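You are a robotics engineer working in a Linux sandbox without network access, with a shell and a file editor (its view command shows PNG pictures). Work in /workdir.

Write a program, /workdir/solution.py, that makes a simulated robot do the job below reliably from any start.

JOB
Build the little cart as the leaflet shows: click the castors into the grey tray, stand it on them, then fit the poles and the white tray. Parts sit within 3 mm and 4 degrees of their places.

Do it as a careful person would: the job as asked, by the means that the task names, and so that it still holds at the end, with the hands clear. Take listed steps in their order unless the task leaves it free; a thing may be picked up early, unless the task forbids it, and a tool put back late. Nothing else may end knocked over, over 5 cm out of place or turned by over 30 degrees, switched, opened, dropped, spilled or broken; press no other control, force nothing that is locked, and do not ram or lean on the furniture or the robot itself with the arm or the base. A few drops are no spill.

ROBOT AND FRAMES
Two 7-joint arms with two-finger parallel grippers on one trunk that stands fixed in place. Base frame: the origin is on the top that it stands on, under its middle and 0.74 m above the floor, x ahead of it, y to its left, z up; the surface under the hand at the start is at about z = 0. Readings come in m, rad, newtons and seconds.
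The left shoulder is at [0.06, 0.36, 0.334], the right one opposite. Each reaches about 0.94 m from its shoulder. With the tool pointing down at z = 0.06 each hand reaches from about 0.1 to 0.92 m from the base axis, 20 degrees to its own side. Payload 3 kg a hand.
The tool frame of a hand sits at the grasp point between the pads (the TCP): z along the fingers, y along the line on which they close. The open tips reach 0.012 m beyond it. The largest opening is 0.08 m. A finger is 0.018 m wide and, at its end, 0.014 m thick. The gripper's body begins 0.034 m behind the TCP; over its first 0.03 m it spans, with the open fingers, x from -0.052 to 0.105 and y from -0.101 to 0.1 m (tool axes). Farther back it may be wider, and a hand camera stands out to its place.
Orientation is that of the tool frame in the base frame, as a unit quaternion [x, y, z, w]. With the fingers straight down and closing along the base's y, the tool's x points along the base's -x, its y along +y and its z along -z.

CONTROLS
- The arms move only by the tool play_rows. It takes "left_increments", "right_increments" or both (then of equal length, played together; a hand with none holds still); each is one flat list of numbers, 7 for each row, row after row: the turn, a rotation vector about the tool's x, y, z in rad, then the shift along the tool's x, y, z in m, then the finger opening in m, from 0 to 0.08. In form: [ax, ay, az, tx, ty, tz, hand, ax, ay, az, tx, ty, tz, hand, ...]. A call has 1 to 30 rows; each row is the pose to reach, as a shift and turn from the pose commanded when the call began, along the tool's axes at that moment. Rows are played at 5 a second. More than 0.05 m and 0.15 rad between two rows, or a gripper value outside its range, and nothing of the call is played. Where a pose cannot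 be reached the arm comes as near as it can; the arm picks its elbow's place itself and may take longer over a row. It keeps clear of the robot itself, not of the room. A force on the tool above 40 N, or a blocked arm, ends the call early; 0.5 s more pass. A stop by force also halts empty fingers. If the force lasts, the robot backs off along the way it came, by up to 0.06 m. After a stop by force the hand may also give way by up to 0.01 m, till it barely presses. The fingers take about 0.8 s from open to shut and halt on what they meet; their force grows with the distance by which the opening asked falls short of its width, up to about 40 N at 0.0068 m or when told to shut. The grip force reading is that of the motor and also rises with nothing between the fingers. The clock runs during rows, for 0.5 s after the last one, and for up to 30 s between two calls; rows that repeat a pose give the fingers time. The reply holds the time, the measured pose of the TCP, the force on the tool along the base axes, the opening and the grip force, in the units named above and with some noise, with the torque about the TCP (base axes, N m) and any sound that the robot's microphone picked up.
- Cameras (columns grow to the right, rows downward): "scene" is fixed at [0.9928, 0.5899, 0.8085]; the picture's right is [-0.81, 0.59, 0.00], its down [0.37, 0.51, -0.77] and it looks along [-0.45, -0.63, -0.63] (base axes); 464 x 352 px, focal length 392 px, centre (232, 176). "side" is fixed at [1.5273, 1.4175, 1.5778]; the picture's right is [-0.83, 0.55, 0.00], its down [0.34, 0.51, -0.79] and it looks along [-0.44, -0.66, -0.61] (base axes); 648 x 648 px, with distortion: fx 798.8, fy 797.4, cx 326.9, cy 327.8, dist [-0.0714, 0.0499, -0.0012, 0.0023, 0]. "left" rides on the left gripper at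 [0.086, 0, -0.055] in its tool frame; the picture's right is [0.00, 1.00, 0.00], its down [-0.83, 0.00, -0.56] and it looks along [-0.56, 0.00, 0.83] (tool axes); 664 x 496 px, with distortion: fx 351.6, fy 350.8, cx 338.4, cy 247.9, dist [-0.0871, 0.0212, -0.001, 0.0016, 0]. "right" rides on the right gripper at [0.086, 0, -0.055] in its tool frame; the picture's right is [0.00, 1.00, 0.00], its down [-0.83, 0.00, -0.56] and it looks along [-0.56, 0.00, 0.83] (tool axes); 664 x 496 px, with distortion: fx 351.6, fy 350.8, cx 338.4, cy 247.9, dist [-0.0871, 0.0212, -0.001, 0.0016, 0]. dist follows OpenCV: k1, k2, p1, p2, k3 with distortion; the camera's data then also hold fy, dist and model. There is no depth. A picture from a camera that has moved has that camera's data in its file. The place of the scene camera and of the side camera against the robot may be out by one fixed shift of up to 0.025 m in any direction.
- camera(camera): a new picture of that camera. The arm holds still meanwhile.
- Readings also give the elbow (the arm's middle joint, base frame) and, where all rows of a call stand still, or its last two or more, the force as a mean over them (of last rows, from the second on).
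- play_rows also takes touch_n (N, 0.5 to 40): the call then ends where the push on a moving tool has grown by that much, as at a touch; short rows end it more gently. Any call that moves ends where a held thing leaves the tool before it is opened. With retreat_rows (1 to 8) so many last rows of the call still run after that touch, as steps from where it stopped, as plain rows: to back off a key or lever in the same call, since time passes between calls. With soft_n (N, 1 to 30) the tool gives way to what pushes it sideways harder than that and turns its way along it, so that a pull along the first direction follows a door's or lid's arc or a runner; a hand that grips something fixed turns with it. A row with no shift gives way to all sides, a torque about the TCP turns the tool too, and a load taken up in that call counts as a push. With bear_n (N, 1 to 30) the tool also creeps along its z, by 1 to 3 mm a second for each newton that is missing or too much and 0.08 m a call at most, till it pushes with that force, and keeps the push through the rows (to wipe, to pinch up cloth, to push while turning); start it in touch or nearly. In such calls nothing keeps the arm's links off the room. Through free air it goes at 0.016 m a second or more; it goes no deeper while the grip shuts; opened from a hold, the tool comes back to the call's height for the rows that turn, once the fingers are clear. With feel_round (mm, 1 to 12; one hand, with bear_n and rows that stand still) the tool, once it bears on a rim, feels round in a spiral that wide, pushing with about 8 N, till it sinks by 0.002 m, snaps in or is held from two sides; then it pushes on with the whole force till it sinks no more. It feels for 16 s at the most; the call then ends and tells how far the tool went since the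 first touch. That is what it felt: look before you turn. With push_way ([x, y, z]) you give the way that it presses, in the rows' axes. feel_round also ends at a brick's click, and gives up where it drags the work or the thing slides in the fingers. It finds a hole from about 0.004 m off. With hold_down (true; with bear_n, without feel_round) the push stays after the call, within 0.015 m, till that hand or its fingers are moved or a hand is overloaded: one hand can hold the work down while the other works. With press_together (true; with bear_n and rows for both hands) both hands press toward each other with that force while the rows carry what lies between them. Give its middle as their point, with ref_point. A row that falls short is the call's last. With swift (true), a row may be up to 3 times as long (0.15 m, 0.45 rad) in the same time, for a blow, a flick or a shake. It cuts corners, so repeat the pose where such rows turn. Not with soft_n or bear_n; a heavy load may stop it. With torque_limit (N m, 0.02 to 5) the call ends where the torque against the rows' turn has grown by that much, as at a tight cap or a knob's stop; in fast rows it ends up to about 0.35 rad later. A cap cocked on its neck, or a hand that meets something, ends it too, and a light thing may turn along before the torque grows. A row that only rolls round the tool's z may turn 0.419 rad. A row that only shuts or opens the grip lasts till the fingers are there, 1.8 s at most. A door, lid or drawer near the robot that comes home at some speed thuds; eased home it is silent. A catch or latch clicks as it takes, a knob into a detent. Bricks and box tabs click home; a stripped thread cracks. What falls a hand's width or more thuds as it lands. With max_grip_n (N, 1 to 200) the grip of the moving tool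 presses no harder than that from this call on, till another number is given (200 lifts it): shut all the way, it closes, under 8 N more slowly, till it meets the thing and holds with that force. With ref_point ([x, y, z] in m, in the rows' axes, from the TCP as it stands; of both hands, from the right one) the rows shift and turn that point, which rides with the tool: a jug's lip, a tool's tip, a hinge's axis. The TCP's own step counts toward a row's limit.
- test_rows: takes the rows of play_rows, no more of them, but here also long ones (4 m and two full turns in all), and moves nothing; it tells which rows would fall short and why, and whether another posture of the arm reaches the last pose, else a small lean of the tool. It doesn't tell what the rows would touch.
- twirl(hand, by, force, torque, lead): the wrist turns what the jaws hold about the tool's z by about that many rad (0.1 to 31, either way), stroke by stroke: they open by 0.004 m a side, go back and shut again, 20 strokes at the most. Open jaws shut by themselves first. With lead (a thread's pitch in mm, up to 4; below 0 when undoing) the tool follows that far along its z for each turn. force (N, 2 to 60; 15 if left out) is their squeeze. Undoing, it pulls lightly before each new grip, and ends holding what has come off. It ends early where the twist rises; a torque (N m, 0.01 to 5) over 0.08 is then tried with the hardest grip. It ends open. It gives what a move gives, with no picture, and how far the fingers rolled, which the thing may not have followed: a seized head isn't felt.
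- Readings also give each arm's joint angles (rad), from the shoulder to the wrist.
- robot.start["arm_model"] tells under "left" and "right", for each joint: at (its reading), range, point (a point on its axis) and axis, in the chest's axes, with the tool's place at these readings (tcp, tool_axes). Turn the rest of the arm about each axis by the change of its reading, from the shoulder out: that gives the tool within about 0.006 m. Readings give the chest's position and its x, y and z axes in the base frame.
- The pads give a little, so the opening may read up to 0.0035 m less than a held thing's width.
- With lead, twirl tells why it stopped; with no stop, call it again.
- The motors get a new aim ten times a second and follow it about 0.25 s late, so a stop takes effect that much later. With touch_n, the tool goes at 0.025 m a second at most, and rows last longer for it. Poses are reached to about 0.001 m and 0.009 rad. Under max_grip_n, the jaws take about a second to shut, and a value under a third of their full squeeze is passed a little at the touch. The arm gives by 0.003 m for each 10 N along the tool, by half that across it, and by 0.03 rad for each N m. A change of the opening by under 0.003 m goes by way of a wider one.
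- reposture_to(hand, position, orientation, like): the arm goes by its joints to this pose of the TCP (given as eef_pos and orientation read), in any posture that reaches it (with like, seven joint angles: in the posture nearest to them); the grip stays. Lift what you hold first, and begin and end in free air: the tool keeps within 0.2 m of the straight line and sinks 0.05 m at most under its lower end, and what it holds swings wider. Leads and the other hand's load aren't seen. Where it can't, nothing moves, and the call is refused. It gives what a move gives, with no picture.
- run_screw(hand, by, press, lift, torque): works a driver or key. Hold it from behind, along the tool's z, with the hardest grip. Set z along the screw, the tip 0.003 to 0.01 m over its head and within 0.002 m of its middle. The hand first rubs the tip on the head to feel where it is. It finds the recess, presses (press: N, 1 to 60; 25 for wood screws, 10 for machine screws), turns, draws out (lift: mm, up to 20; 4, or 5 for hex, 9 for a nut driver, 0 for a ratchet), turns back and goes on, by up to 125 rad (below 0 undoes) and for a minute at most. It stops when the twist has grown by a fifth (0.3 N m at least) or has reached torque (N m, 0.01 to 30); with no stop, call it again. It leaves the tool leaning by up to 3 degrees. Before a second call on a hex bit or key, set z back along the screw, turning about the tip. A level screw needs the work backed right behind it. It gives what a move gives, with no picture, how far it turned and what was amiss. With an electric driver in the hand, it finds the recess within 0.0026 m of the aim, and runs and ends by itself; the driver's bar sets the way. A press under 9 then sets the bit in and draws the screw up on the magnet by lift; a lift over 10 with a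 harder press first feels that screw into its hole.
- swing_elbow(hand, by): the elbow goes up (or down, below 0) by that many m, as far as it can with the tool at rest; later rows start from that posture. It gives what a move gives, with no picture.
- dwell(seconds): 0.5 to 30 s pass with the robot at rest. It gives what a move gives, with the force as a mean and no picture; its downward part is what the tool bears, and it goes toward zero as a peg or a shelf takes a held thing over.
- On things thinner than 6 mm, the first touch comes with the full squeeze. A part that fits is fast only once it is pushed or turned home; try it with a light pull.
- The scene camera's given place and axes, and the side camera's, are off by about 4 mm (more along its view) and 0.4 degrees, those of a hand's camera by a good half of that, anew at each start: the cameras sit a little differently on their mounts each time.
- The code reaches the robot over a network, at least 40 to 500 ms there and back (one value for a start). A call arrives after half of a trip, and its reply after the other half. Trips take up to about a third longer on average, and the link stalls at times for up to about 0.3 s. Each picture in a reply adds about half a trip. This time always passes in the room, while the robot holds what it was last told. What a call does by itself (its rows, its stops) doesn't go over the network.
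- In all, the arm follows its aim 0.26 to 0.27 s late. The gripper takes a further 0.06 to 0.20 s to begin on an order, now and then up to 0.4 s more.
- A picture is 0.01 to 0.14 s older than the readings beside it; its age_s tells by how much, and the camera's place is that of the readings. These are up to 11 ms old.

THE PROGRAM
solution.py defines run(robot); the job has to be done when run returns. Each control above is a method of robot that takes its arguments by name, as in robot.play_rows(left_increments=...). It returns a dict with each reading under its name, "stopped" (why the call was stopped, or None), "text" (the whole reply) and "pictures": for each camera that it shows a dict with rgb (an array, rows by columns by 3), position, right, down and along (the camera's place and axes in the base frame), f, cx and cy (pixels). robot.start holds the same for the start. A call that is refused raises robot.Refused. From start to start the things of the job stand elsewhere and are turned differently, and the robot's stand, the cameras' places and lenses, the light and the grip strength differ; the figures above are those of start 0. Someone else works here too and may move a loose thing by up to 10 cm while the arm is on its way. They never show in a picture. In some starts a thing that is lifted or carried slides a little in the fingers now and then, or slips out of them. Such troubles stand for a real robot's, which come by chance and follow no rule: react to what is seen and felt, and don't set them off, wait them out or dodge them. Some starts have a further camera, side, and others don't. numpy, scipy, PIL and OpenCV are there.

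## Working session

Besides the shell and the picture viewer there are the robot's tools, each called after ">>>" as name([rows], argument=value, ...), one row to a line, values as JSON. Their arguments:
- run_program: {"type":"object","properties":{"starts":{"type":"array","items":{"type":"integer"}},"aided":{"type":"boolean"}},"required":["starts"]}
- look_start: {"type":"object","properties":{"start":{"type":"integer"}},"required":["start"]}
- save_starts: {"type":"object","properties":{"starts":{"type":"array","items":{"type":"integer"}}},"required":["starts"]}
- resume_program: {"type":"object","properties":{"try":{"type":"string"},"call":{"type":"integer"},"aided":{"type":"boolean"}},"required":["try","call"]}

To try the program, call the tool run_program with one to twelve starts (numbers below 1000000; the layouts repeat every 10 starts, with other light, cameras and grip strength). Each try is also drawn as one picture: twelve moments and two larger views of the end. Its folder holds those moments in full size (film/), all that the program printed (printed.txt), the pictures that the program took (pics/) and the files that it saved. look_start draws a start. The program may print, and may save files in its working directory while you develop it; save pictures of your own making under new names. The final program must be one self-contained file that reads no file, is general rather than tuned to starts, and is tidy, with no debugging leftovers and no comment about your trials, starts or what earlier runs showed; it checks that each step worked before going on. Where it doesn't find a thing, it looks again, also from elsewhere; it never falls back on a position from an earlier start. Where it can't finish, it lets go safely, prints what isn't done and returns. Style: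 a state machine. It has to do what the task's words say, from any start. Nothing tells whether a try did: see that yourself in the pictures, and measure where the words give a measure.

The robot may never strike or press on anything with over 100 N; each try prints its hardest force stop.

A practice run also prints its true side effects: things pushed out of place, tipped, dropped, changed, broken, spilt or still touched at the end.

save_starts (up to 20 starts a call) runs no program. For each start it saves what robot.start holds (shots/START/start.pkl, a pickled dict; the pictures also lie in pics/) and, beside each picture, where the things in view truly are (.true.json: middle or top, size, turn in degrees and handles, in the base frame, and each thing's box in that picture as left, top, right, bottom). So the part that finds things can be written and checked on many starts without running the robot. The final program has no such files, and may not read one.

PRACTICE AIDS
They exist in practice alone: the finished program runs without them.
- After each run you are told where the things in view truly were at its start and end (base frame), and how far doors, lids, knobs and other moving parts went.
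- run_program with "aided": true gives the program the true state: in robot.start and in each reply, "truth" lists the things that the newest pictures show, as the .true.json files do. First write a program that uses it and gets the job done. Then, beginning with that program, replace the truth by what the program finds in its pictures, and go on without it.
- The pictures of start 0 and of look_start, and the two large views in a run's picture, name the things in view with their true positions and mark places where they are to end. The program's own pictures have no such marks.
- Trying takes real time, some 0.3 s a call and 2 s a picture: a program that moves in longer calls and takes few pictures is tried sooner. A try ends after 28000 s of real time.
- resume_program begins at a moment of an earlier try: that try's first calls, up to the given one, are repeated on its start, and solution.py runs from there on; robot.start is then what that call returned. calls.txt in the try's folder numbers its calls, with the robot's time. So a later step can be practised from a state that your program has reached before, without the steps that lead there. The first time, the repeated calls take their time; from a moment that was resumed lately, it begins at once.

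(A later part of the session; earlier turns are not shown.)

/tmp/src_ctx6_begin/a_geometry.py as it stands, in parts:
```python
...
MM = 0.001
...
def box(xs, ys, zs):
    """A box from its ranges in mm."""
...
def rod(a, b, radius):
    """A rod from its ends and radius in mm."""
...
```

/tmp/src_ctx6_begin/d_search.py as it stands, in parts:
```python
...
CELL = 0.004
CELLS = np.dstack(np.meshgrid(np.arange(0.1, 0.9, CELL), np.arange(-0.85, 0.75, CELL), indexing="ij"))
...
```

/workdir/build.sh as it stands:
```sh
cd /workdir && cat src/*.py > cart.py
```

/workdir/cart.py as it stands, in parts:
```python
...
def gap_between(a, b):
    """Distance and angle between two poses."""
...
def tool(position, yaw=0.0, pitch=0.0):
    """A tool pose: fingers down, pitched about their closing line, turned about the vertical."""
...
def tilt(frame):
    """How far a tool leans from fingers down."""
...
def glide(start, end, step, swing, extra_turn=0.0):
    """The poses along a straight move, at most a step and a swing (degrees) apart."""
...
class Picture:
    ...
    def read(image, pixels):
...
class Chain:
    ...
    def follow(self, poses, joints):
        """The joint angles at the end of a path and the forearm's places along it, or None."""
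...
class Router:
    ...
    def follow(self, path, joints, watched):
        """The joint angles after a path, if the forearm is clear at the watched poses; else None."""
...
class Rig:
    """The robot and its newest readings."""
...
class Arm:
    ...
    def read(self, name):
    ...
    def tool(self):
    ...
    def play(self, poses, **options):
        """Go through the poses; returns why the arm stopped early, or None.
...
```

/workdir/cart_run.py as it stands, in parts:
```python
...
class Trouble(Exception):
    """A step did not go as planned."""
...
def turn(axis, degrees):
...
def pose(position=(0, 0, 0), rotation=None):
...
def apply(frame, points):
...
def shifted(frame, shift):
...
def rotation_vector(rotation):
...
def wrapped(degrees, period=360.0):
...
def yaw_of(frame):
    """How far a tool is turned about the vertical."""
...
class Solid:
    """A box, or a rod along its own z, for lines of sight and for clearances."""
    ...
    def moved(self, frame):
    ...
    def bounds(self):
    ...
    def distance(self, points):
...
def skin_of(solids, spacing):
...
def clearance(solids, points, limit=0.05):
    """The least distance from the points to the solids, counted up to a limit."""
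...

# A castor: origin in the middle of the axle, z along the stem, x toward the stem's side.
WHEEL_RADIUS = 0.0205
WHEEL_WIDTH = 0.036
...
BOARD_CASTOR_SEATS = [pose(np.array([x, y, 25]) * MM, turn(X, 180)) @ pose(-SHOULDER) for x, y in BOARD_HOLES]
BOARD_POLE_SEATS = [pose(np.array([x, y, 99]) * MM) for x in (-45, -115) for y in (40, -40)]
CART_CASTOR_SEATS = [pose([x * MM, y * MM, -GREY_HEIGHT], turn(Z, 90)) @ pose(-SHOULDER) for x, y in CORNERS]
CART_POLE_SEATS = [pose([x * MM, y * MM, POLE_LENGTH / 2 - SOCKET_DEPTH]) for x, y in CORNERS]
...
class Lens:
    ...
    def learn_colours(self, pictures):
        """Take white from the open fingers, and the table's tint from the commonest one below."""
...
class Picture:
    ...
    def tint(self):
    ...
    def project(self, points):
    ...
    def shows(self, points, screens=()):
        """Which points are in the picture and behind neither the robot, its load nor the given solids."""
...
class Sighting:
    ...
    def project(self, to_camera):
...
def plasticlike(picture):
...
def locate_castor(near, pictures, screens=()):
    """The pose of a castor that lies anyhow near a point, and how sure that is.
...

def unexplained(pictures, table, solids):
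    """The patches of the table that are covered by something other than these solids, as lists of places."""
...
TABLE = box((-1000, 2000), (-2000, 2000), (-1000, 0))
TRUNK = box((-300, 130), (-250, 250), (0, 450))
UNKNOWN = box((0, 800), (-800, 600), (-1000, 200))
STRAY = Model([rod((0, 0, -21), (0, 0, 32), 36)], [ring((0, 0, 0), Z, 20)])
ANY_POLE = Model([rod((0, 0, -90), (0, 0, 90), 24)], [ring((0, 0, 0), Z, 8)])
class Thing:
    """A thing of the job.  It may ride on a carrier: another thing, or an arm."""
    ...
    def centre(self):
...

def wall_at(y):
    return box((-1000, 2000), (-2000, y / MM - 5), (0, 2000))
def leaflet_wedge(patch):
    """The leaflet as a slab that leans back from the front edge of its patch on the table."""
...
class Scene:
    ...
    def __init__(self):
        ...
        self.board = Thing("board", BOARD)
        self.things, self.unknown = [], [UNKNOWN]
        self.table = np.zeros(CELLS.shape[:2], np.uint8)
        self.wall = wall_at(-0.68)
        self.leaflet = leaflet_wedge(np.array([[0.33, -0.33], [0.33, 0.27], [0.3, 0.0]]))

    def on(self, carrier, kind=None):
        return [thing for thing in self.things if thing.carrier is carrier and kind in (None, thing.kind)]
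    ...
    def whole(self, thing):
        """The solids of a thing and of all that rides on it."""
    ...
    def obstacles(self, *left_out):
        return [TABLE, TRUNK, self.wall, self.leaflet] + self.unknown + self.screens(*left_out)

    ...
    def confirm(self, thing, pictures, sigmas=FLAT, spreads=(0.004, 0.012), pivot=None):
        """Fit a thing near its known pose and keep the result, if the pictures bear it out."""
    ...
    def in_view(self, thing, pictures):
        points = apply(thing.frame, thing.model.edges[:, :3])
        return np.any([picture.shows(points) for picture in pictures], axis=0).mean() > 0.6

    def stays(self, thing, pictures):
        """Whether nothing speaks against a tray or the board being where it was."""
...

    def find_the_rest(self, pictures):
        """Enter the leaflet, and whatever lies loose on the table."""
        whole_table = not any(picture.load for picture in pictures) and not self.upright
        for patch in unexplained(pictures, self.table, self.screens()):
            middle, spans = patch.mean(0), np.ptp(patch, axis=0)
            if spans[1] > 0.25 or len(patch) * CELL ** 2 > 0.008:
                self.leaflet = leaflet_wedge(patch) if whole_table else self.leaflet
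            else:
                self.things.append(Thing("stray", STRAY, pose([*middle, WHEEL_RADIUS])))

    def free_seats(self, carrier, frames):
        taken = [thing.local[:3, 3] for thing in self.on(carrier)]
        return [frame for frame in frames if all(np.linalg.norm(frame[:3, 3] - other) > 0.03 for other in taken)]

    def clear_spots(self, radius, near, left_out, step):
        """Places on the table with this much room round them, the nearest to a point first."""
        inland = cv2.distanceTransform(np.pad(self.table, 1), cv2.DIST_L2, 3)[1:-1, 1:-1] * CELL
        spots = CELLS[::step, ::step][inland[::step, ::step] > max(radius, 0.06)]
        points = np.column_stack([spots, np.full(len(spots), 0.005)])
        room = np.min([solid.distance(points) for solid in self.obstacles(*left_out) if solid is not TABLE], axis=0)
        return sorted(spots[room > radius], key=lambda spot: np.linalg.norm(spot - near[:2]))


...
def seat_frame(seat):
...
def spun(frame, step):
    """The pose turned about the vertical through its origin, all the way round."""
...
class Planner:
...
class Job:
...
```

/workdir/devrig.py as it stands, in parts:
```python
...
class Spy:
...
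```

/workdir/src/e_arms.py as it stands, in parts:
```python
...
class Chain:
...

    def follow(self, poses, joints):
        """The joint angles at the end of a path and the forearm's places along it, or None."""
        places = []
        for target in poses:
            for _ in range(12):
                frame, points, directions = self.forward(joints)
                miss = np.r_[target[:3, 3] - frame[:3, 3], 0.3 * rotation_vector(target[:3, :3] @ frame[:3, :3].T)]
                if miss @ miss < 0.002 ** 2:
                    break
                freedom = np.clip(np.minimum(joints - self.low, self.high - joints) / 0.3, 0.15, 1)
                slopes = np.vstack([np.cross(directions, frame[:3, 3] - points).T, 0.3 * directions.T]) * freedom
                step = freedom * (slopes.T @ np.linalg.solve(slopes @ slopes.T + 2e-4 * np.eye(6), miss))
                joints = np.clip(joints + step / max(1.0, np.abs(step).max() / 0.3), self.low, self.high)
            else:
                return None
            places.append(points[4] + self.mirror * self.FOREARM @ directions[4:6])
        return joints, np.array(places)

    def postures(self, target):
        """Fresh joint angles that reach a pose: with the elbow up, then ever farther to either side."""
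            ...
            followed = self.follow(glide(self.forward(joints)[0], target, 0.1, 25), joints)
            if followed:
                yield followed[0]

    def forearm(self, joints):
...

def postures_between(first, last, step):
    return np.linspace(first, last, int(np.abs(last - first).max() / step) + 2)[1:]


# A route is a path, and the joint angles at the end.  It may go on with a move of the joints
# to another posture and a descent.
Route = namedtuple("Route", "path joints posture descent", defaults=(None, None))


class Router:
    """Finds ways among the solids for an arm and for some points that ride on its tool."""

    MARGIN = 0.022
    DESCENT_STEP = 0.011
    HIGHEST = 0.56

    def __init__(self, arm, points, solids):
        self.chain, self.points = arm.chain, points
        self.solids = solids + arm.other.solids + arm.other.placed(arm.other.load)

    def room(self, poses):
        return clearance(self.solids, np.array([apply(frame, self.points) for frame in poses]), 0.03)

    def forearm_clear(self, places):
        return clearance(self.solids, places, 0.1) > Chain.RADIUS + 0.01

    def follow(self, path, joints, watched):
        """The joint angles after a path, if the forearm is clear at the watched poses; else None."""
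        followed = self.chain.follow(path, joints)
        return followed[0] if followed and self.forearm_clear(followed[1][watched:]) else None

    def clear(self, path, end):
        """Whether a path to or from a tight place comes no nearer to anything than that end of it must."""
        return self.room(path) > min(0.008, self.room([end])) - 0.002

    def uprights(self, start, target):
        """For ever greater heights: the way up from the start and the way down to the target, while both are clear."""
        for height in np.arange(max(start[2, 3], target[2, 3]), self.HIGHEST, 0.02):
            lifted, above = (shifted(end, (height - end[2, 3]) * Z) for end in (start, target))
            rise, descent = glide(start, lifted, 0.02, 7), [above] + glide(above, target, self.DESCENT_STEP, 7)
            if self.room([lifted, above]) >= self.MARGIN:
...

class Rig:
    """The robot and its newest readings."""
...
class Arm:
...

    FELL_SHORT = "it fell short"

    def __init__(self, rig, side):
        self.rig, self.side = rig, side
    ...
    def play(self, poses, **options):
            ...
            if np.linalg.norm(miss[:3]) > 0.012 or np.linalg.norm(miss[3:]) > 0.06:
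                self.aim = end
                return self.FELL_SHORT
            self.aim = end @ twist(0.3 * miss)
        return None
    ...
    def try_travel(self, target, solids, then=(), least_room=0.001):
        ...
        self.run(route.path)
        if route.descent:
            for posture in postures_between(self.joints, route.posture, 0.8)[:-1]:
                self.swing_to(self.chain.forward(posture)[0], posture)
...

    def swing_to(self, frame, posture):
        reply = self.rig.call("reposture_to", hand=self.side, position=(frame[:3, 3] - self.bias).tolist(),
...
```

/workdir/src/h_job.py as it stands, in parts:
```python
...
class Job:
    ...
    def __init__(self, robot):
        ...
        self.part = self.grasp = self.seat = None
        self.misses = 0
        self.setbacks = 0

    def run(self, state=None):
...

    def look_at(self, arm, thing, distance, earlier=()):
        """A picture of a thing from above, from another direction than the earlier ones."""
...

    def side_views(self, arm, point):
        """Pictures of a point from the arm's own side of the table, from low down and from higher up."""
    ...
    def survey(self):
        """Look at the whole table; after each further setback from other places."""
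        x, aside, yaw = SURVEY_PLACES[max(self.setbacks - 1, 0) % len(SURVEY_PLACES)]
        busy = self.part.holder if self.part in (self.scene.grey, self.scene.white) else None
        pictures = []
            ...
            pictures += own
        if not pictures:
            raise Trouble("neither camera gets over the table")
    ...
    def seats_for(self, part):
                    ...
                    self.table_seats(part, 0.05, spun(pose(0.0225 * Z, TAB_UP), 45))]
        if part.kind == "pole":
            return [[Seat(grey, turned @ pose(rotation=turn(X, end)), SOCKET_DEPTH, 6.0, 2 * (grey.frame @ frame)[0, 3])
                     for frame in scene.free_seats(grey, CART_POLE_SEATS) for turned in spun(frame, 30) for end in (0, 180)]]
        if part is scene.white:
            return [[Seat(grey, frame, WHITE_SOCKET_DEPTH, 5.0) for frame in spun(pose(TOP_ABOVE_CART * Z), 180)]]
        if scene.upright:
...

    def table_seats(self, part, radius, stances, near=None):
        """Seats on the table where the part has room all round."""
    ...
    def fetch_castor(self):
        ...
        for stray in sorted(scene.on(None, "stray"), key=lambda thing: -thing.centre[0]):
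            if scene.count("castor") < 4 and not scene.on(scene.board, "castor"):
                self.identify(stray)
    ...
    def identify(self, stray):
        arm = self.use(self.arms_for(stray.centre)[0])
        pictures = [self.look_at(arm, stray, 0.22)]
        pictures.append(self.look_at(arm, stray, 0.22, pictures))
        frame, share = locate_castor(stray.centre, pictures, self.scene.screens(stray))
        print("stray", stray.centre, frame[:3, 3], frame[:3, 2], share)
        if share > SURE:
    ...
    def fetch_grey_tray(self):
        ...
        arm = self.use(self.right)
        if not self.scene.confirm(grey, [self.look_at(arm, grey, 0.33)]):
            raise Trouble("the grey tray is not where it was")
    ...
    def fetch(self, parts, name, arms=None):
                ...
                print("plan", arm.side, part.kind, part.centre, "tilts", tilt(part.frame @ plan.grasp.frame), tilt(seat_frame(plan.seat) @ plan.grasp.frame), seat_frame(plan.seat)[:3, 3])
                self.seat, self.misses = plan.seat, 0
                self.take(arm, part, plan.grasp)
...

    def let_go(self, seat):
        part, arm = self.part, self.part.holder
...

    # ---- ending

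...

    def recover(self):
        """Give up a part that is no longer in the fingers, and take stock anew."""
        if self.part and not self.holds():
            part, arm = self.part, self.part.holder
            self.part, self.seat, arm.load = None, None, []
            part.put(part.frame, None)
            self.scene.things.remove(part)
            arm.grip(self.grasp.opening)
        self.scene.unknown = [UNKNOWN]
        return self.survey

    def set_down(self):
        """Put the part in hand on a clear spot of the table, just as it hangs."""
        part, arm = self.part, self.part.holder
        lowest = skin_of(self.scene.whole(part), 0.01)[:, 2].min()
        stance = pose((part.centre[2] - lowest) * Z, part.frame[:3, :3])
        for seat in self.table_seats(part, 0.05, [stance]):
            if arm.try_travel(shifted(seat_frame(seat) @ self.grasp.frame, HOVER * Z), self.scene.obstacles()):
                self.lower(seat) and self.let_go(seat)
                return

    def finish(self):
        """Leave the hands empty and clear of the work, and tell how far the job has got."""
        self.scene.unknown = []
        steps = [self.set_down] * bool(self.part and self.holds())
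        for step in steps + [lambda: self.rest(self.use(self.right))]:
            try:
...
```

>>> resume_program(try="022_start2", call=196)

```text
start 2: the program ran to its end; ended at 544 s after 14 calls; force stops 0; side effects: none; picture: runs/023_start2/film.png
truly, at the start (base frame, m): grey cart tray middle [0.483, -0.058, 0.021], turned 84.0 degrees; cart pole middle [0.465, -0.443, 0.099], turned 0.0 degrees; cart pole middle [0.465, -0.363, 0.099], turned 0.0 degrees; cart pole middle [0.395, -0.443, 0.099], turned 0.0 degrees; cart pole middle [0.395, -0.363, 0.099], turned 0.0 degrees; white cart tray middle [0.567, 0.244, 0.021], turned 4.0 degrees; castor middle [0.615, -0.443, 0.043], turned 90.0 degrees; castor middle [0.615, -0.363, 0.043], turned 90.0 degrees; castor middle [0.535, -0.443, 0.043], turned 90.0 degrees; castor middle [0.535, -0.363, 0.043], turned 90.0 degrees; cart parts board middle [0.51, -0.403, 0.02], turned 90.0 degrees
truly, at the end (base frame, m): grey cart tray middle [0.48, -0.073, 0.068], turned -90.0 degrees; cart pole middle [0.415, -0.047, 0.084], turned 11.0 degrees; cart pole middle [0.402, -0.196, 0.155], turned 22.0 degrees; cart pole middle [0.395, -0.443, 0.099], turned 0.0 degrees; cart pole middle [0.395, -0.363, 0.099], turned 0.0 degrees; white cart tray middle [0.567, 0.244, 0.021], turned 4.0 degrees; castor middle [0.392, -0.196, 0.03], turned -90.0 degrees; castor middle [0.392, 0.05, 0.03], turned -89.0 degrees; castor middle [0.548, -0.196, 0.03], turned -90.0 degrees; castor middle [0.548, 0.05, 0.03], turned -90.0 degrees; cart parts board middle [0.51, -0.403, 0.02], turned 90.0 degrees
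fetch_white_tray: the right arm stopped: it fell short; survey: the right arm stopped: it fell short; survey: the right arm stopped: it fell short; survey: the right arm stopped: it fell short; survey: the right arm stopped: it fell short; Not done: fitting the white tray. | t 543.8 calls 210
```

```bash
cd /workdir && cat > solution.py <<'EOF'
import sys; sys.path.insert(0,'/workdir')
from devrig import *
import cart
from cart import *
def run(robot):
    spy=Spy(robot,False); rig=Rig(spy); arm=rig.right; arm.opening=0.044
    def go(T,n=1):
        path=glide(arm.aim,T,0.015,6)
        k=int(np.ceil(len(path)/n))
        for i in range(0,len(path),k):
            seg=path[i:i+k]; q0=arm.joints; f=arm.chain.follow(seg,q0); t0=rig.reading['t']
            s=arm.play(seg); print(np.round(seg[-1][:3,3],3),round(tilt(seg[-1])),s,'miss',np.round(gap_between(arm.tool,seg[-1]),4),'dt',round(rig.reading['t']-t0,1),len(seg),'real',np.round(arm.joints,2),'mine',f and np.round(f[0],2),'elbow',np.round(arm.read('elbow'),2))
    for pitch in (-15,-5):
        print('pitch',pitch, tool([0,0,0],-9,pitch)[:3,2])
        go(tool([0.33,-0.56,0.33],-9,pitch))
        go(tool([0.33,-0.56,0.08],-9,pitch),2)
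        go(tool([0.328,-0.36,0.08],-9,pitch),4)
        go(tool([0.328,-0.36,0.065],-9,pitch))
        go(tool([0.328,-0.36,0.33],-9,pitch),5)
        go(tool([0.45,-0.51,0.38],45,0))
EOF
sh build.sh; python -c "
from cart import *
print(tool([0,0,0],-9,-15)[:3,2])"
```

```text
[ 0.25563255 -0.04048822 -0.96592583]
```

>>> run_program(starts=[3], aided=true)

```text
start 3: the program ran to its end; ended at 38 s after 28 calls; force stops 0; side effects: none; picture: runs/024_start3/film.png
truly, at the start (base frame, m): grey cart tray middle [0.489, -0.087, 0.021], turned 90.0 degrees; cart pole middle [0.465, -0.443, 0.099], turned 0.0 degrees; cart pole middle [0.465, -0.363, 0.099], turned 0.0 degrees; cart pole middle [0.395, -0.443, 0.099], turned 0.0 degrees; cart pole middle [0.395, -0.363, 0.099], turned 0.0 degrees; white cart tray middle [0.531, 0.264, 0.021], turned 124.0 degrees; castor middle [0.615, -0.443, 0.043], turned 90.0 degrees; castor middle [0.328, -0.358, 0.016], turned -99.0 degrees; castor middle [0.535, -0.443, 0.043], turned 90.0 degrees; castor middle [0.547, -0.617, 0.021], turned -146.0 degrees; cart parts board middle [0.51, -0.403, 0.02], turned 90.0 degrees; cart leaflet middle [0.161, -0.069, 0.133], turned 89.0 degrees
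truly, at the end (base frame, m): grey cart tray middle [0.489, -0.087, 0.021], turned 90.0 degrees; cart pole middle [0.465, -0.443, 0.099], turned 0.0 degrees; cart pole middle [0.465, -0.363, 0.099], turned 0.0 degrees; cart pole middle [0.395, -0.443, 0.099], turned 0.0 degrees; cart pole middle [0.395, -0.363, 0.099], turned 0.0 degrees; white cart tray middle [0.531, 0.264, 0.021], turned 124.0 degrees; castor middle [0.615, -0.443, 0.043], turned 90.0 degrees; castor middle [0.328, -0.358, 0.016], turned -99.0 degrees; castor middle [0.535, -0.443, 0.043], turned 90.0 degrees; castor middle [0.547, -0.617, 0.021], turned -146.0 degrees; cart parts board middle [0.51, -0.403, 0.02], turned 90.0 degrees; cart leaflet middle [0.161, -0.069, 0.133], turned 89.0 degrees
.03 -0.41  0.65]
[ 0.45 -0.51  0.38] 0 it fell short miss [ 0.1986 53.8465] dt 0.8 14 real [ 0.34 -0.34 -0.51  2.64  2.85 -0.57 -2.96] mine None elbow [ 0.04 -0.41  0.66]
pitch -5 [ 0.0861 -0.0136 -0.9962]
[ 0.33 -0.56  0.33] 5 it fell short miss [ 0.2626 51.1843] dt 2.6 10 real [ 0.04 -0.46  0.15  3.03  2.86 -0.31 -1.66] mine None elbow [-0.01 -0.35  0.65]
[ 0.33  -0.56   0.198] 5 it fell short miss [ 0.2142 51.1671] dt 1.6 9 real [-0.49 -0.23  0.75  3.01  2.81 -0.04 -1.52] mine None elbow [ 0.07 -0.3   0.65]
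[ 0.33 -0.56  0.08] 5 it fell short miss [ 0.1939 51.1671] dt 0.7 8 real [-0.49 -0.23  0.75  3.01  2.81 -0.04 -1.52] mine None elbow [ 0.08 -0.3   0.65]
[ 0.329 -0.503  0.08 ] 5 it fell short miss [ 0.1644 51.1596] dt 1.4 4 real [-0.7  -0.18  1.14  2.89  2.65 -0.12 -1.17] mine [-1.05  0.29  0.68  2.56  2.61 -0.31 -2.88] elbow [ 0.1  -0.29  0.65]
[ 0.329 -0.446  0.08 ] 5 it fell short miss [ 0.1484 51.1596] dt 1.4 4 real [-1.22 -0.12  1.75  2.74  2.55 -0.22 -1.01] mine [-1.4   0.47  1.34  2.79  1.84 -0.48 -1.84] elbow [ 0.12 -0.28  0.65]
[ 0.328 -0.389  0.08 ] 5 it fell short miss [ 0.1448 50.9989] dt 1.3 4 real [-1.85 -0.17  2.36  2.54  2.75 -0.3  -1.23] mine [-1.2   0.42  1.37  2.85  1.81 -0.45 -1.56] elbow [ 0.15 -0.27  0.64]
[ 0.328 -0.36   0.08 ] 5 it fell short miss [ 0.1486 51.057 ] dt 1.0 2 real [-1.97 -0.21  2.46  2.44  2.84 -0.35 -1.33] mine None elbow [ 0.16 -0.26  0.63]
[ 0.328 -0.36   0.065] 5 it fell short miss [ 0.1505 51.0718] dt 0.8 1 real [-2.02 -0.25  2.51  2.43  2.88 -0.31 -1.36] mine None elbow [ 0.17 -0.25  0.62]
[ 0.328 -0.36   0.124] 5 it fell short miss [ 0.1431 51.1426] dt 1.4 4 real [-1.82 -0.05  2.37  2.48  2.69 -0.47 -1.18] mine None elbow [ 0.13 -0.3   0.65]
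[ 0.328 -0.36   0.183] 5 it fell short miss [ 0.133  51.1671] dt 1.3 4 real [-2.1   0.05  2.68  2.48  2.64 -0.57 -1.13] mine None elbow [ 0.12 -0.33  0.65]
[ 0.328 -0.36   0.242] 5 it fell short miss [ 0.1337 51.1671] dt 0.8 4 real [-2.1   0.05  2.68  2.48  2.64 -0.57 -1.13] mine None elbow [ 0.12 -0.33  0.65]
[ 0.328 -0.36   0.301] 5 it fell short miss [ 0.1558 51.1671] dt 0.7 4 real [-2.09  0.06  2.68  2.48  2.63 -0.58 -1.12] mine None elbow [ 0.12 -0.33  0.65]
[ 0.328 -0.36   0.33 ] 5 it fell short miss [ 0.1741 51.1671] dt 0.8 2 real [-2.09  0.06  2.68  2.48  2.63 -0.58 -1.12] mine None elbow [ 0.12 -0.33  0.65]
[ 0.45 -0.51  0.38] 0 it fell short miss [ 0.2178 70.1972] dt 2.6 14 real [-2.75  0.31  2.86  2.62  2.85 -0.57 -2.4 ] mine None elbow [ 0.05 -0.39  0.66]
```

```bash
cd /workdir && head -16 runs/024_start3/printed.txt | cut -c1-230; cat runs/023_start2/trace.txt | cut -c1-200 | head; head -c 1500 runs/023_start2/calls.txt | head -20; tail -22 runs/023_start2/calls.txt | cut -c1-200
```

```text
pitch -15 [ 0.2556 -0.0405 -0.9659]
[ 0.33 -0.56  0.33] 15 None miss [0.0009 0.3346] dt 2.6 10 real [-0.46 -0.85 -0.23  2.86 -0.07  0.88 -0.44] mine [-0.46 -0.85 -0.23  2.86 -0.07  0.88 -0.44] elbow [-0.12 -0.3   0.6 ]
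[ 0.33  -0.56   0.198] 15 None miss [0.0012 0.1108] dt 2.4 9 real [-0.21 -0.57 -0.65  3.03 -0.46  0.4  -0.25] mine None elbow [-0.06 -0.38  0.63]
[ 0.33 -0.56  0.08] 15 None miss [0.0011 0.2379] dt 2.4 8 real [ 1.32 -0.17 -2.08  3.02 -0.04 -0.18 -0.58] mine None elbow [ 0.11 -0.47  0.64]
[ 0.329 -0.503  0.08 ] 15 None miss [0.0011 0.3139] dt 1.7 4 real [ 1.36 -0.34 -1.69  3.03  0.97 -0.34 -1.21] mine None elbow [ 0.11 -0.49  0.63]
[ 0.329 -0.446  0.08 ] 15 None miss [0.0069 0.2945] dt 1.4 4 real [ 1.53 -0.55 -1.68  3.04  1.16 -0.58 -1.25] mine None elbow [ 0.14 -0.53  0.6 ]
[ 0.328 -0.389  0.08 ] 15 it fell short miss [0.0557 0.7422] dt 0.8 4 real [ 1.57 -0.54 -1.67  3.03  1.18 -0.57 -1.23] mine None elbow [ 0.14 -0.53  0.6 ]
[ 0.328 -0.36   0.08 ] 15 it fell short miss [0.0707 1.1193] dt 0.9 2 real [ 1.62 -0.52 -1.66  3.03  1.21 -0.56 -1.18] mine None elbow [ 0.15 -0.52  0.6 ]
[ 0.328 -0.36   0.065] 15 it fell short miss [0.071  1.5309] dt 1.0 1 real [ 1.74 -0.52 -1.82  3.03  1.07 -0.57 -1.08] mine None elbow [ 0.17 -0.52  0.6 ]
[ 0.328 -0.36   0.124] 15 it fell short miss [0.0715 1.07  ] dt 1.4 4 real [ 1.26 -0.39 -1.22  2.93  1.79 -0.42 -1.67] mine None elbow [ 0.11 -0.47  0.64]
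[ 0.328 -0.36   0.183] 15 it fell short miss [0.0706 1.0867] dt 1.3 4 real [ 1.   -0.48 -0.96  2.79  2.24 -0.57 -2.18] mine [ 1.05 -0.4  -0.71  2.84  2.3  -0.52 -1.92] elbow [ 0.06 -0.49  0.63]
[ 0.328 -0.36   0.242] 15 it fell short miss [0.0734 0.8584] dt 1.4 4 real [ 0.31 -0.35 -0.47  2.65  2.86 -0.57 -2.91] mine None elbow [ 0.04 -0.41  0.66]
[ 0.328 -0.36   0.301] 15 it fell short miss [0.1009 0.7972] dt 0.8 4 real [ 0.32 -0.35 -0.47  2.65  2.86 -0.57 -2.91] mine None elbow [ 0.04 -0.41  0.65]
[ 0.328 -0.36   0.33 ] 15 it fell short miss [0.1217 0.3657] dt 0.8 2 real [ 0.31 -0.36 -0.45  2.66  2.85 -0.57 -2.89] mine None elbow [ 0.03 -0.41  0.65]
[ 0.45 -0.51  0.38] 0 it fell short miss [ 0.1986 53.8465] dt 0.8 14 real [ 0.34 -0.34 -0.51  2.64  2.85 -0.57 -2.96] mine None elbow [ 0.04 -0.41  0.66]
pitch -5 [ 0.0861 -0.0136 -0.9962]
== fetch_white_tray call 197 pic 0 t 506 real 0 cpu 1
fetch_white_tray: the right arm stopped: it fell short
== recover call 198 pic 0 t 512 real 9 cpu 1
== survey call 198 pic 0 t 512 real 9 cpu 1
survey: the right arm stopped: it fell short
== recover call 204 pic 2 t 527 real 33 cpu 2
== survey call 204 pic 2 t 527 real 33 cpu 2
survey: the right arm stopped: it fell short
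== recover call 205 pic 2 t 530 real 37 cpu 2
== survey call 205 pic 2 t 530 real 37 cpu 2
1 4.1 s play_rows
2 4.4 s camera
3 7.7 s play_rows
4 7.9 s camera
5 11.4 s play_rows
6 14.7 s play_rows
7 14.8 s camera
8 18.3 s play_rows
9 18.6 s camera
10 40.9 s play_rows
11 41.1 s camera
12 43.9 s play_rows
13 44.2 s camera
14 49.3 s play_rows
15 49.5 s camera
16 54.2 s play_rows
17 54.5 s camera
18 56.9 s play_rows
19 57.2 s camera
20 64.8 s play_rows
189 486.5 s play_rows
190 492.2 s play_rows
191 492.4 s camera
192 494.0 s play_rows
193 495.9 s play_rows
194 500.1 s play_rows
195 502.0 s play_rows
196 503.4 s play_rows
197 505.5 s dwell
198 511.6 s play_rows
199 515.7 s play_rows
200 516.0 s camera
201 519.5 s play_rows
202 519.9 s camera
203 523.4 s play_rows
204 526.6 s play_rows
205 529.9 s play_rows
206 533.3 s play_rows
207 533.6 s camera
208 537.1 s play_rows
209 540.4 s play_rows
210 543.8 s play_rows
```

```bash
cd /workdir && cat > e8.py <<'EOF'
from ed import *
between(E,'    def follow(self, poses, joints):','    def postures(self','''    def follow(self, poses, joints):
        """The joint angles at each pose of a path, or None if the arm falls short."""
        postures = []
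        for target in poses:
            for _ in range(12):
                frame, points, directions = self.forward(joints)
                miss = np.r_[target[:3, 3] - frame[:3, 3], 0.3 * rotation_vector(target[:3, :3] @ frame[:3, :3].T)]
                if miss @ miss < 0.002 ** 2:
                    break
                freedom = np.clip(np.minimum(joints - self.low, self.high - joints) / 0.3, 0.15, 1)
                slopes = np.vstack([np.cross(directions, frame[:3, 3] - points).T, 0.3 * directions.T]) * freedom
                step = freedom * (slopes.T @ np.linalg.solve(slopes @ slopes.T + 2e-4 * np.eye(6), miss))
                joints = np.clip(joints + step / max(1.0, np.abs(step).max() / 0.3), self.low, self.high)
            else:
                return None
            postures.append(joints)
        return postures

''')
sub(E,'''            if followed:
                yield followed[0]
''','''            if followed:
                yield followed[-1]
''')
between(E,'def postures_between','class Rig:','''def postures_between(first, last, step):
    return list(np.linspace(first, last, int(np.abs(last - first).max() / step) + 2)[1:])


# A route is a path of the tool, then stops of pose and joint angles, and the joint angles at the end.
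Route = namedtuple("Route", "path stops joints")


class Router:
    """Finds ways among the solids for an arm and for some points that ride on its tool."""

    MARGIN = 0.022
    DESCENT_STEP = 0.011
    HIGHEST = 0.56

    def __init__(self, arm, points, solids):
        self.chain, self.points = arm.chain, points
        self.solids = solids + arm.other.solids + arm.other.placed(arm.other.load)

    def room(self, poses):
        return clearance(self.solids, np.array([apply(frame, self.points) for frame in poses]), 0.03)

    def forearm_clear(self, postures):
        places = np.array([self.chain.forearm(posture) for posture in postures])
        return clearance(self.solids, places, 0.1) > Chain.RADIUS + 0.01

    def follow(self, path, joints, watched=0):
        """The joint angles along a path, if the forearm is clear from the watched pose on; else None."""
        postures = self.chain.follow(path, joints)
        return postures if postures and self.forearm_clear(postures[watched:]) else None

    def clear(self, path, end):
        """Whether a path to or from a tight place comes no nearer to anything than that end of it must."""
        return self.room(path) > min(0.008, self.room([end])) - 0.002

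    def uprights(self, start, target):
        """For ever greater heights: the way up from the start and the way down to the target, while both are clear."""
        for height in np.arange(max(start[2, 3], target[2, 3]), self.HIGHEST, 0.02):
            lifted, above = (shifted(end, (height - end[2, 3]) * Z) for end in (start, target))
            rise, descent = glide(start, lifted, 0.02, 7), [above] + glide(above, target, self.DESCENT_STEP, 7)
            if self.room([lifted, above]) >= self.MARGIN:
                if not (self.clear(rise, start) and self.clear(descent, target)):
                    return
                yield rise, descent

    @staticmethod
    def crossings(start, end, extra_turn):
        """Level ways between two poses: straight, or round a corner with the turn before or after it."""
        yield glide(start, end, 0.03, 6, extra_turn)
        way = end[:3, 3] - start[:3, 3]
        for leg in (way * X, way * Y) if np.linalg.norm(way) > 0.08 else ():
            for corner, turns in ((shifted(start, leg), (0, extra_turn)), (shifted(end, leg - way), (extra_turn, 0))):
                yield glide(start, corner, 0.03, 6, turns[0]) + glide(corner, end, 0.03, 6, turns[1])

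    def direct(self, start, joints, target, then):
        """The lowest way up, across and down to the target, after which the further poses are reached."""
        spin = wrapped(yaw_of(target) - yaw_of(start))
        for extra_turn in (0.0, -360.0 * np.sign(spin)):
            if not self.follow(glide(start, target, 0.1, 30, extra_turn) + then, joints, -1 - len(then)):
                continue
            ways = ((rise, across + descent[1:]) for rise, descent in self.uprights(start, target)
                    for across in self.crossings(rise[-1], descent[0], extra_turn) if self.room(across) >= self.MARGIN)
            for rise, onward in itertools.islice(ways, 8):
                postures = self.follow(rise + onward + then, joints, len(rise))
                if postures:
                    return Route(rise + onward, [], postures[-1])
        return None

    def way_up(self, end, joints, height):
        """A clear path up to a height, if need be aside first, and the joint angles along it; or else no move."""
        for aside in [0 * X] + [turn(Z, yaw) @ X * far for far in (0.08, 0.16) for yaw in range(0, 360, 45)]:
            porch = shifted(end, aside)
            path = [end] + glide(end, porch, 0.02, 7) + glide(porch, shifted(porch, (height - end[2, 3]) * Z), 0.02, 7)
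            postures = self.room(path[-1:]) >= self.MARGIN and self.clear(path, end) and self.follow(path, joints, 2)
            if postures:
                return path, postures
        return [end], [joints]

    def by_the_joints(self, start, joints, target, then):
        """A way that goes up if it can, swings into a fresh posture, and comes down in it."""
        arrivals = list(filter(None, (self.follow([target] + then, posture) for posture in self.chain.postures(target))))
        for height in np.arange(max(start[2, 3], target[2, 3]), self.HIGHEST, 0.1) if arrivals else ():
            rise, (*_, first) = self.way_up(start, joints, height)
            for arrival in arrivals[:3]:
                ascent, postures = self.way_up(target, arrival[0], height)
                swing = postures_between(first, postures[-1], 0.06)
                if self.forearm_clear(swing) and self.room([self.chain.forward(q)[0] for q in swing]) >= self.MARGIN:
                    stops = [(self.chain.forward(q)[0], q) for q in postures_between(first, postures[-1], 0.8)[:-1]]
                    return Route(rise[1:], stops + list(zip(ascent, postures))[::2][::-1], arrival[-1])
        return None

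    def route(self, start, joints, target, then=(), least_room=0.001):
        """A direct way if it leaves the arm at ease, or else one by the joints; or None."""
        if self.room([target]) < least_room:
            return None
        direct = self.direct(start, joints, target, list(then))
        if direct and self.chain.at_ease(direct.joints):
            return direct
        return self.by_the_joints(start, joints, target, list(then)) or direct


''')
between(E,'        if route.descent:\n','    def swing_to','''        for frame, posture in route.stops:
            self.swing_to(frame, posture)
        return True

''')
sub(E,'''                self.aim = end
                return self.FELL_SHORT
''','''                self.swing_to(self.tool, self.joints)
                return "it fell short"
''')
sub(E,'''    FELL_SHORT = "it fell short"

''','')
EOF
python e8.py; cat > t23.py <<'EOF'
from t7 import *
job=state('022_start3/state115.pkl'); sc=job.scene; sc.unknown=[]
part=sc.on(None,'castor')[0]
plan=show(job,job.right,part)
pl=job.planner(job.right,part); g=plan.grasp; T=part.frame@g.frame; arm=job.right
for h in (0.14,LIFT):
    t=time.time(); r=Router(arm,pl.hand(g),pl.around).route(arm.aim,arm.joints,shifted(T,h*Z),[T] if h==LIFT else []); print(h,time.time()-t,r and (len(r.path),r.joints))
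for f,q in r.stops: print(f[:3,3],q)
EOF
python t23.py
```

```text
right castor [ 0.3343 -0.3589  0.0221] [-0.698   0.1009 -0.709 ] time 0.1 1.6 [1, 48, 112] 274
   tilts 5 50 yaws -9 -179 (0.056, 0.036, 0.0) seat grey tray [ 0.5579 -0.2085  0.0694] [ 0.0011  0.0006 -1.    ]
0.14 0.07573795318603516 None
0.045 0.5317797660827637 (2, array([ 1.8521, -0.5176, -2.2805,  2.8315, -1.9305,  0.3853,  1.5758]))
[ 0.4319 -0.3859  0.4039] [ 0.2029 -0.6237 -0.1979  2.4728 -0.1939  1.2597 -0.3582]
[ 0.3899 -0.2862  0.4046] [ 0.7758 -0.8184 -0.3959  2.5547 -0.3897  1.3414  0.4376]
[ 0.3347 -0.199   0.3799] [ 1.3487 -1.013  -0.5938  2.6365 -0.5856  1.423   1.2334]
[ 0.3347 -0.199   0.3402] [ 1.3327 -1.0055 -0.6487  2.7236 -0.6383  1.329   1.2482]
[ 0.3347 -0.199   0.3005] [ 1.3216 -0.9784 -0.7157  2.7997 -0.7025  1.2265  1.2669]
[ 0.3347 -0.199   0.2607] [ 1.322  -0.9289 -0.7992  2.8624 -0.782   1.1145  1.2935]
[ 0.3347 -0.199   0.221 ] [ 1.3452 -0.8554 -0.9073  2.9076 -0.882   0.9939  1.3341]
[ 0.3347 -0.199   0.1813] [ 1.3992 -0.7508 -1.0421  2.9308 -0.9965  0.8589  1.389 ]
[ 0.3347 -0.199   0.1416] [ 1.495  -0.5792 -1.1947  2.9325 -1.0851  0.6714  1.4455]
[ 0.3347 -0.199   0.1018] [ 1.7026 -0.3309 -1.4226  2.9184 -1.119   0.4139  1.4931]
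[ 0.3347 -0.199   0.0621] [ 2.1911 -0.3847 -1.9595  2.8419 -1.4263  0.395   1.7372]
[ 0.3347 -0.239   0.0621] [ 2.0475 -0.3179 -1.9567  2.891  -1.4576  0.3209  1.6473]
[ 0.3347 -0.279   0.0621] [ 1.9142 -0.2606 -1.9731  2.9255 -1.4901  0.2527  1.5441]
[ 0.3347 -0.319   0.0621] [ 1.8054 -0.2192 -2.0198  2.9437 -1.5206  0.1965  1.4279]
[ 0.3347 -0.359   0.0621] [ 1.7048 -0.187  -2.0721  2.9538 -1.5048  0.1515  1.2658]
```

```bash
cd /workdir && cat > e9.py <<'EOF'
from ed import *
between(D,'def unexplained(pictures',None,'''def heights(floors):
    """How high each cell lies: on the table, or on the highest of these level slabs."""
    result = np.zeros(CELLS.shape[:2])
    for floor in floors:
        within = floor.distance(np.dstack([CELLS, np.full(result.shape, floor.frame[2, 3])])) < 0
        result[within] = np.maximum(result[within], floor.bounds[1, 2])
    return result


def grown(solids, by):
    return [Solid(solid.frame, solid.half + by, solid.is_rod) for solid in solids]


def patches(layers, least_share, least_area):
    """The patches in which a measure is high in the mean of several pictures, as masks."""
    high = (np.ma.array(layers).mean(0).filled(0) > least_share).astype(np.uint8)
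    count, labels = cv2.connectedComponents(cv2.morphologyEx(high, cv2.MORPH_OPEN, np.ones((3, 3))))
    return [labels == k for k in range(1, count) if (labels == k).sum() * CELL ** 2 > least_area]


def unexplained(pictures, table, ground, solids):
    """The patches where the table or the board is covered by something other than these solids, as lists of points."""
    points, layers = np.dstack([CELLS, ground + WHEEL_RADIUS]), []
    table = cv2.erode(table, np.ones((5, 5))).astype(np.float32)
    for p in pictures:
        behind = points + (points - p.eye) * WHEEL_RADIUS / (p.eye[2] - points[..., 2:])
        shown = p.read(table, (behind[..., 1::-1] - CELLS[0, 0, ::-1]) / CELL) > 0.9
        shown[shown] = p.shows(behind[shown], grown(solids, 0.004))
        layers.append(np.ma.array(p.read(plasticlike(p), p.project(points)), mask=~shown))
    return [points[patch] for patch in patches(layers, 0.55, 0.0002)]


def dark_patches(pictures, floor, solids):
    """The patches where something much darker than a tray, or red, lies on its floor, as lists of points."""
    ground = heights([floor])
    points, layers = np.dstack([CELLS, ground + WHEEL_RADIUS]), []
    for p in pictures:
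        shown = ground > 0
        shown[shown] = p.shows(points[shown], grown(solids, 0.004))
        level = p.colours[..., 2]
        usual = np.median(p.read(level, p.project(points[shown]))) if shown.sum() > 100 else -np.inf
        odd = np.maximum(np.clip((usual - 0.45 - level) / 0.3, 0, 1) * plasticlike(p), p.tint[..., 0] > 0.35)
        layers.append(np.ma.array(p.read(odd.astype(np.float32), p.project(points)), mask=~shown))
    return [points[patch] for patch in patches(layers, 0.45, 0.00015)]


''')
sub(F,'TRUNK = box((-300, 130), (-250, 250), (0, 450))\nUNKNOWN = box((0, 800), (-800, 600), (-1000, 200))\n','PEDESTALS = [rod((50, y, 0), (50, y, 200), 105) for y in (-360, 360)]\n')
sub(F,'[TABLE, TRUNK, self.wall, self.leaflet] + self.unknown + self.screens(*left_out)','[TABLE, self.wall, self.leaflet] + PEDESTALS + self.unknown + self.screens(*left_out)')
sub(F,'self.things, self.unknown = [], [UNKNOWN]','self.things, self.unknown = [], [anything_below(0.2)]')
sub(F,'def wall_at(y):','''def anything_below(height):
    return box((0, 800), (-800, 600), (-1000, height / MM))


def wall_at(y):''')
sub(F,"        self.leaflet = leaflet_wedge(np.array([[0.33, -0.33], [0.33, 0.27], [0.3, 0.0]]))\n","        self.leaflet = leaflet_wedge(np.array([[0.33, -0.33], [0.33, 0.27], [0.3, 0.0]]))\n        self.leaflet_seen = False\n")
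between(F,'    def find_the_rest(self','    def free_seats','''    def find_the_rest(self, pictures):
        """Enter the leaflet, and whatever lies loose on the table, the board or a tray."""
        def loose(*more_screens):
            return unexplained(pictures, self.table, heights(self.board.solids),
                               self.screens(self.board) + holes + PEDESTALS + list(more_screens))

        def is_leaflet(patch):
            return len(patch) * CELL ** 2 > 0.006 and patch[:, 0].mean() < 0.4

        holes = [solid.moved(self.board.frame) for solid in BOARD_HOLE_MOUTHS]
        if not self.leaflet_seen or any(map(is_leaflet, loose(self.leaflet))):
            for patch in filter(is_leaflet, loose()):
                self.leaflet, self.leaflet_seen = leaflet_wedge(patch[:, :2]), True
        found = loose(self.leaflet)
        for tray in (self.grey, self.white):
            if not tray.holder and self.count("castor") < 4:
                found += dark_patches(pictures, tray.solids[0], self.screens(self.grey, self.white, self.board))
        for patch in sorted(found, key=len, reverse=True):
            if all(np.linalg.norm(patch.mean(0) - other.centre) > 0.04 for other in self.on(None, "stray")):
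                self.things.append(Thing("stray", STRAY, pose(patch.mean(0))))

''')
sub(B,'\n# A castor: origin','BOARD_POLE_HOLES = [(x, y) for x in (-45, -115) for y in (40, -40)]\nBOARD_HOLE_MOUTHS = [rod((x, y, 38), (x, y, 40), 9) for x, y in BOARD_POLE_HOLES]\n\n# A castor: origin')
sub(B,'for x in (-45, -115) for y in (40, -40)]\nCART','for x, y in BOARD_POLE_HOLES]\nCART')
sub(H,'self.scene.unknown = [UNKNOWN]','self.scene.unknown = [anything_below(0.09)] * (not self.part)')
between(H,'        busy = self.part.holder if','        if not pictures:','''        busy = self.part.holder if self.part else None
        pictures = []
        for arm, places in ((self.left, (0.05, 0.32)), (self.right, (-0.53, -0.25))):
            if arm is busy:
                continue
            if not busy and (arm is self.right or self.scene.things):
                self.use(arm)
            own = [picture for y in places for picture in self.look_from(arm, (x, y + aside, 0.48), yaw, 32)]
            if arm.lens.table is None and own:
                arm.lens.learn_colours(own)
            pictures += own
        if busy:
            pictures += self.side_views(busy.other, self.scene.grey.centre * (1, 1, 0))
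''')
sub(H,'"""Look at the whole table; after each further setback from other places."""','"""Look at the whole table; after each further setback from other places.  A hand with a part keeps still."""')
between(H,'    def recover(self):','    def finish(self):','''    def recover(self):
        """Give up a part that is no longer in the fingers, put down one that keeps giving trouble, and take stock anew."""
        if self.part and not self.holds():
            self.release(self.part.frame, None)
            self.scene.things.remove(self.last_part)
        self.scene.unknown = [] if self.part else [anything_below(0.09)]
        self.snags += 1
        return self.set_down if self.part and self.snags > 1 else self.survey

    def set_down(self):
        """Put the part in hand back in a hole of the board if it is a pole, or else on the table just as it hangs."""
        scene, part, arm = self.scene, self.part, self.use(self.part.holder)
        lowest = skin_of(scene.whole(part), 0.01)[:, 2].min()
        seats = self.table_seats(part, 0.05, [pose((part.centre[2] - lowest) * Z, part.frame[:3, :3])])
        if part.kind == "pole":
            seats = self.pole_seats(scene.board, BOARD_POLE_SEATS, 0.03) + seats
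        planner = self.planner(arm, part)
        for seat in sorted(seats, key=lambda seat: seat.cost + 9 * (seat.carrier is None)):
            goal = seat_frame(seat) @ self.grasp.frame
            if (np.isfinite(planner.strain(self.grasp, seat_frame(seat)))
                    and arm.try_travel(shifted(goal, (seat.depth + HOVER) * Z), scene.obstacles(), [goal]) and self.lower(seat)):
                self.let_go(seat)
                return self.survey
        raise Trouble(f"there is no place to put the {part.kind} down")

''')
between(H,'    def let_go(self, seat):','    # ---- ending','''    def release(self, frame, carrier):
        """Open the hand that has the part, which is then at this pose."""
        arm = self.part.holder
        self.part.put(frame, carrier)
        self.last_part, self.part, self.seat, arm.load = self.part, None, None, []
        arm.grip(self.grasp.opening)
        return arm

    def let_go(self, seat):
        if self.scene.grey in (self.part, seat.carrier):
            self.setbacks = 0
        self.release(seat_frame(seat), seat.carrier).shift(LIFT * Z, 0.02)

''')
between(H,'''        if part.kind == "pole":
            return [[Seat(grey''','        if part is scene.white:\n            return [[','''        if part.kind == "pole":
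            return [self.pole_seats(grey, CART_POLE_SEATS, SOCKET_DEPTH), self.pole_seats(board, BOARD_POLE_SEATS, 0.03)]
''')
sub(H,'    def table_seats(self','''    def pole_seats(self, carrier, frames, depth):
        return [Seat(carrier, turned @ pose(rotation=turn(X, end)), depth, 6.0, 2 * (carrier.frame @ frame)[0, 3])
                for frame in self.scene.free_seats(carrier, frames) for turned in spun(frame, 30) for end in (0, 180)]

    def table_seats(self''')
sub(H,'self.seat, self.misses = plan.seat, 0','self.seat, self.misses, self.snags = plan.seat, 0, 0')
sub(H,'''        self.misses = 0
        self.setbacks = 0
''','''        self.last_part = None
        self.misses = self.snags = self.setbacks = 0
''')
sub(H,'''            if scene.count("castor") < 4 and not''','''            if scene.count("castor") < 4 and not''')
between(H,'    def look_at(self, arm','    def side_views','''    def look_at(self, arm, thing, distance, count=1):
        """Pictures of a thing from above, from different directions; fewer if there are no more open views."""
        screens, pictures = self.scene.screens(thing, *self.scene.on(thing)), []
        for _ in range(count):
            choices = itertools.product(distance + np.array([0, 0.06, 0.13, 0.2]),
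                                        yaw_of(arm.aim) + np.array([0, 60, -60, 120, -120, 180]), (22, 0, 45))
            pictures += self.look_toward(arm, thing.centre, screens, choices, pictures)
        return pictures

''')
between(H,'        pictures = [self.look_at(arm, stray, 0.22)]','        print("stray"','''        pictures = self.look_at(arm, stray, 0.22, 2)
        frame, share = locate_castor(stray.centre, pictures, self.scene.screens(stray)) if pictures else (stray.frame, 0)
''')
sub(H,'''        if not self.scene.confirm(grey, [self.look_at(arm, grey, 0.33)]):''','''        if not self.scene.stays(grey, self.look_at(arm, grey, 0.33)):''')
sub(F,'''        return np.any([picture.shows(points) for picture in pictures], axis=0).mean() > 0.6''','''        return np.mean(np.any([picture.shows(points) for picture in pictures], axis=0)) > 0.6''')
EOF
python e9.py; cat t13.py; grep -n "def identify" -A14 src/h_job.py
```

```text
from t7 import *
cal=pickle.load(open('v/cal.pkl','rb'))
for s in range(10):
    pics,l=load(f'008_start{s}',cal[s][0]); S=[p for p in pics if p.tag=='survey']
    for h in l: l[h].learn_colours([p for p in S if p.hand==h])
    sc=Scene(); t=time.time(); sc.update(S); t1=time.time(); a=[x.kind[:3] for x in sc.things]; sc.update(S)
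    print(s,round(t1-t,1),round(time.time()-t1,1),a==[x.kind[:3] for x in sc.things] or sorted(a)==sorted(x.kind[:3] for x in sc.things),a,[np.round(x.centre,3) for x in sc.on(None,'stray')])
205:    def identify(self, stray):
206-        arm = self.use(self.arms_for(stray.centre)[0])
207-        pictures = self.look_at(arm, stray, 0.22, 2)
208-        frame, share = locate_castor(stray.centre, pictures, self.scene.screens(stray)) if pictures else (stray.frame, 0)
209-        print("stray", stray.centre, frame[:3, 3], frame[:3, 2], share)
210-        if share > SURE:
211-            stray.kind, stray.model = "castor", CASTOR
212-            stray.put(frame, None)
213-        else:
214-            stray.kind = "unknown"
215-
216-    def fetch_grey_tray(self):
217-        grey = self.scene.grey
218-        arm = self.use(self.right)
219-        if not self.scene.stays(grey, self.look_at(arm, grey, 0.33)):
```

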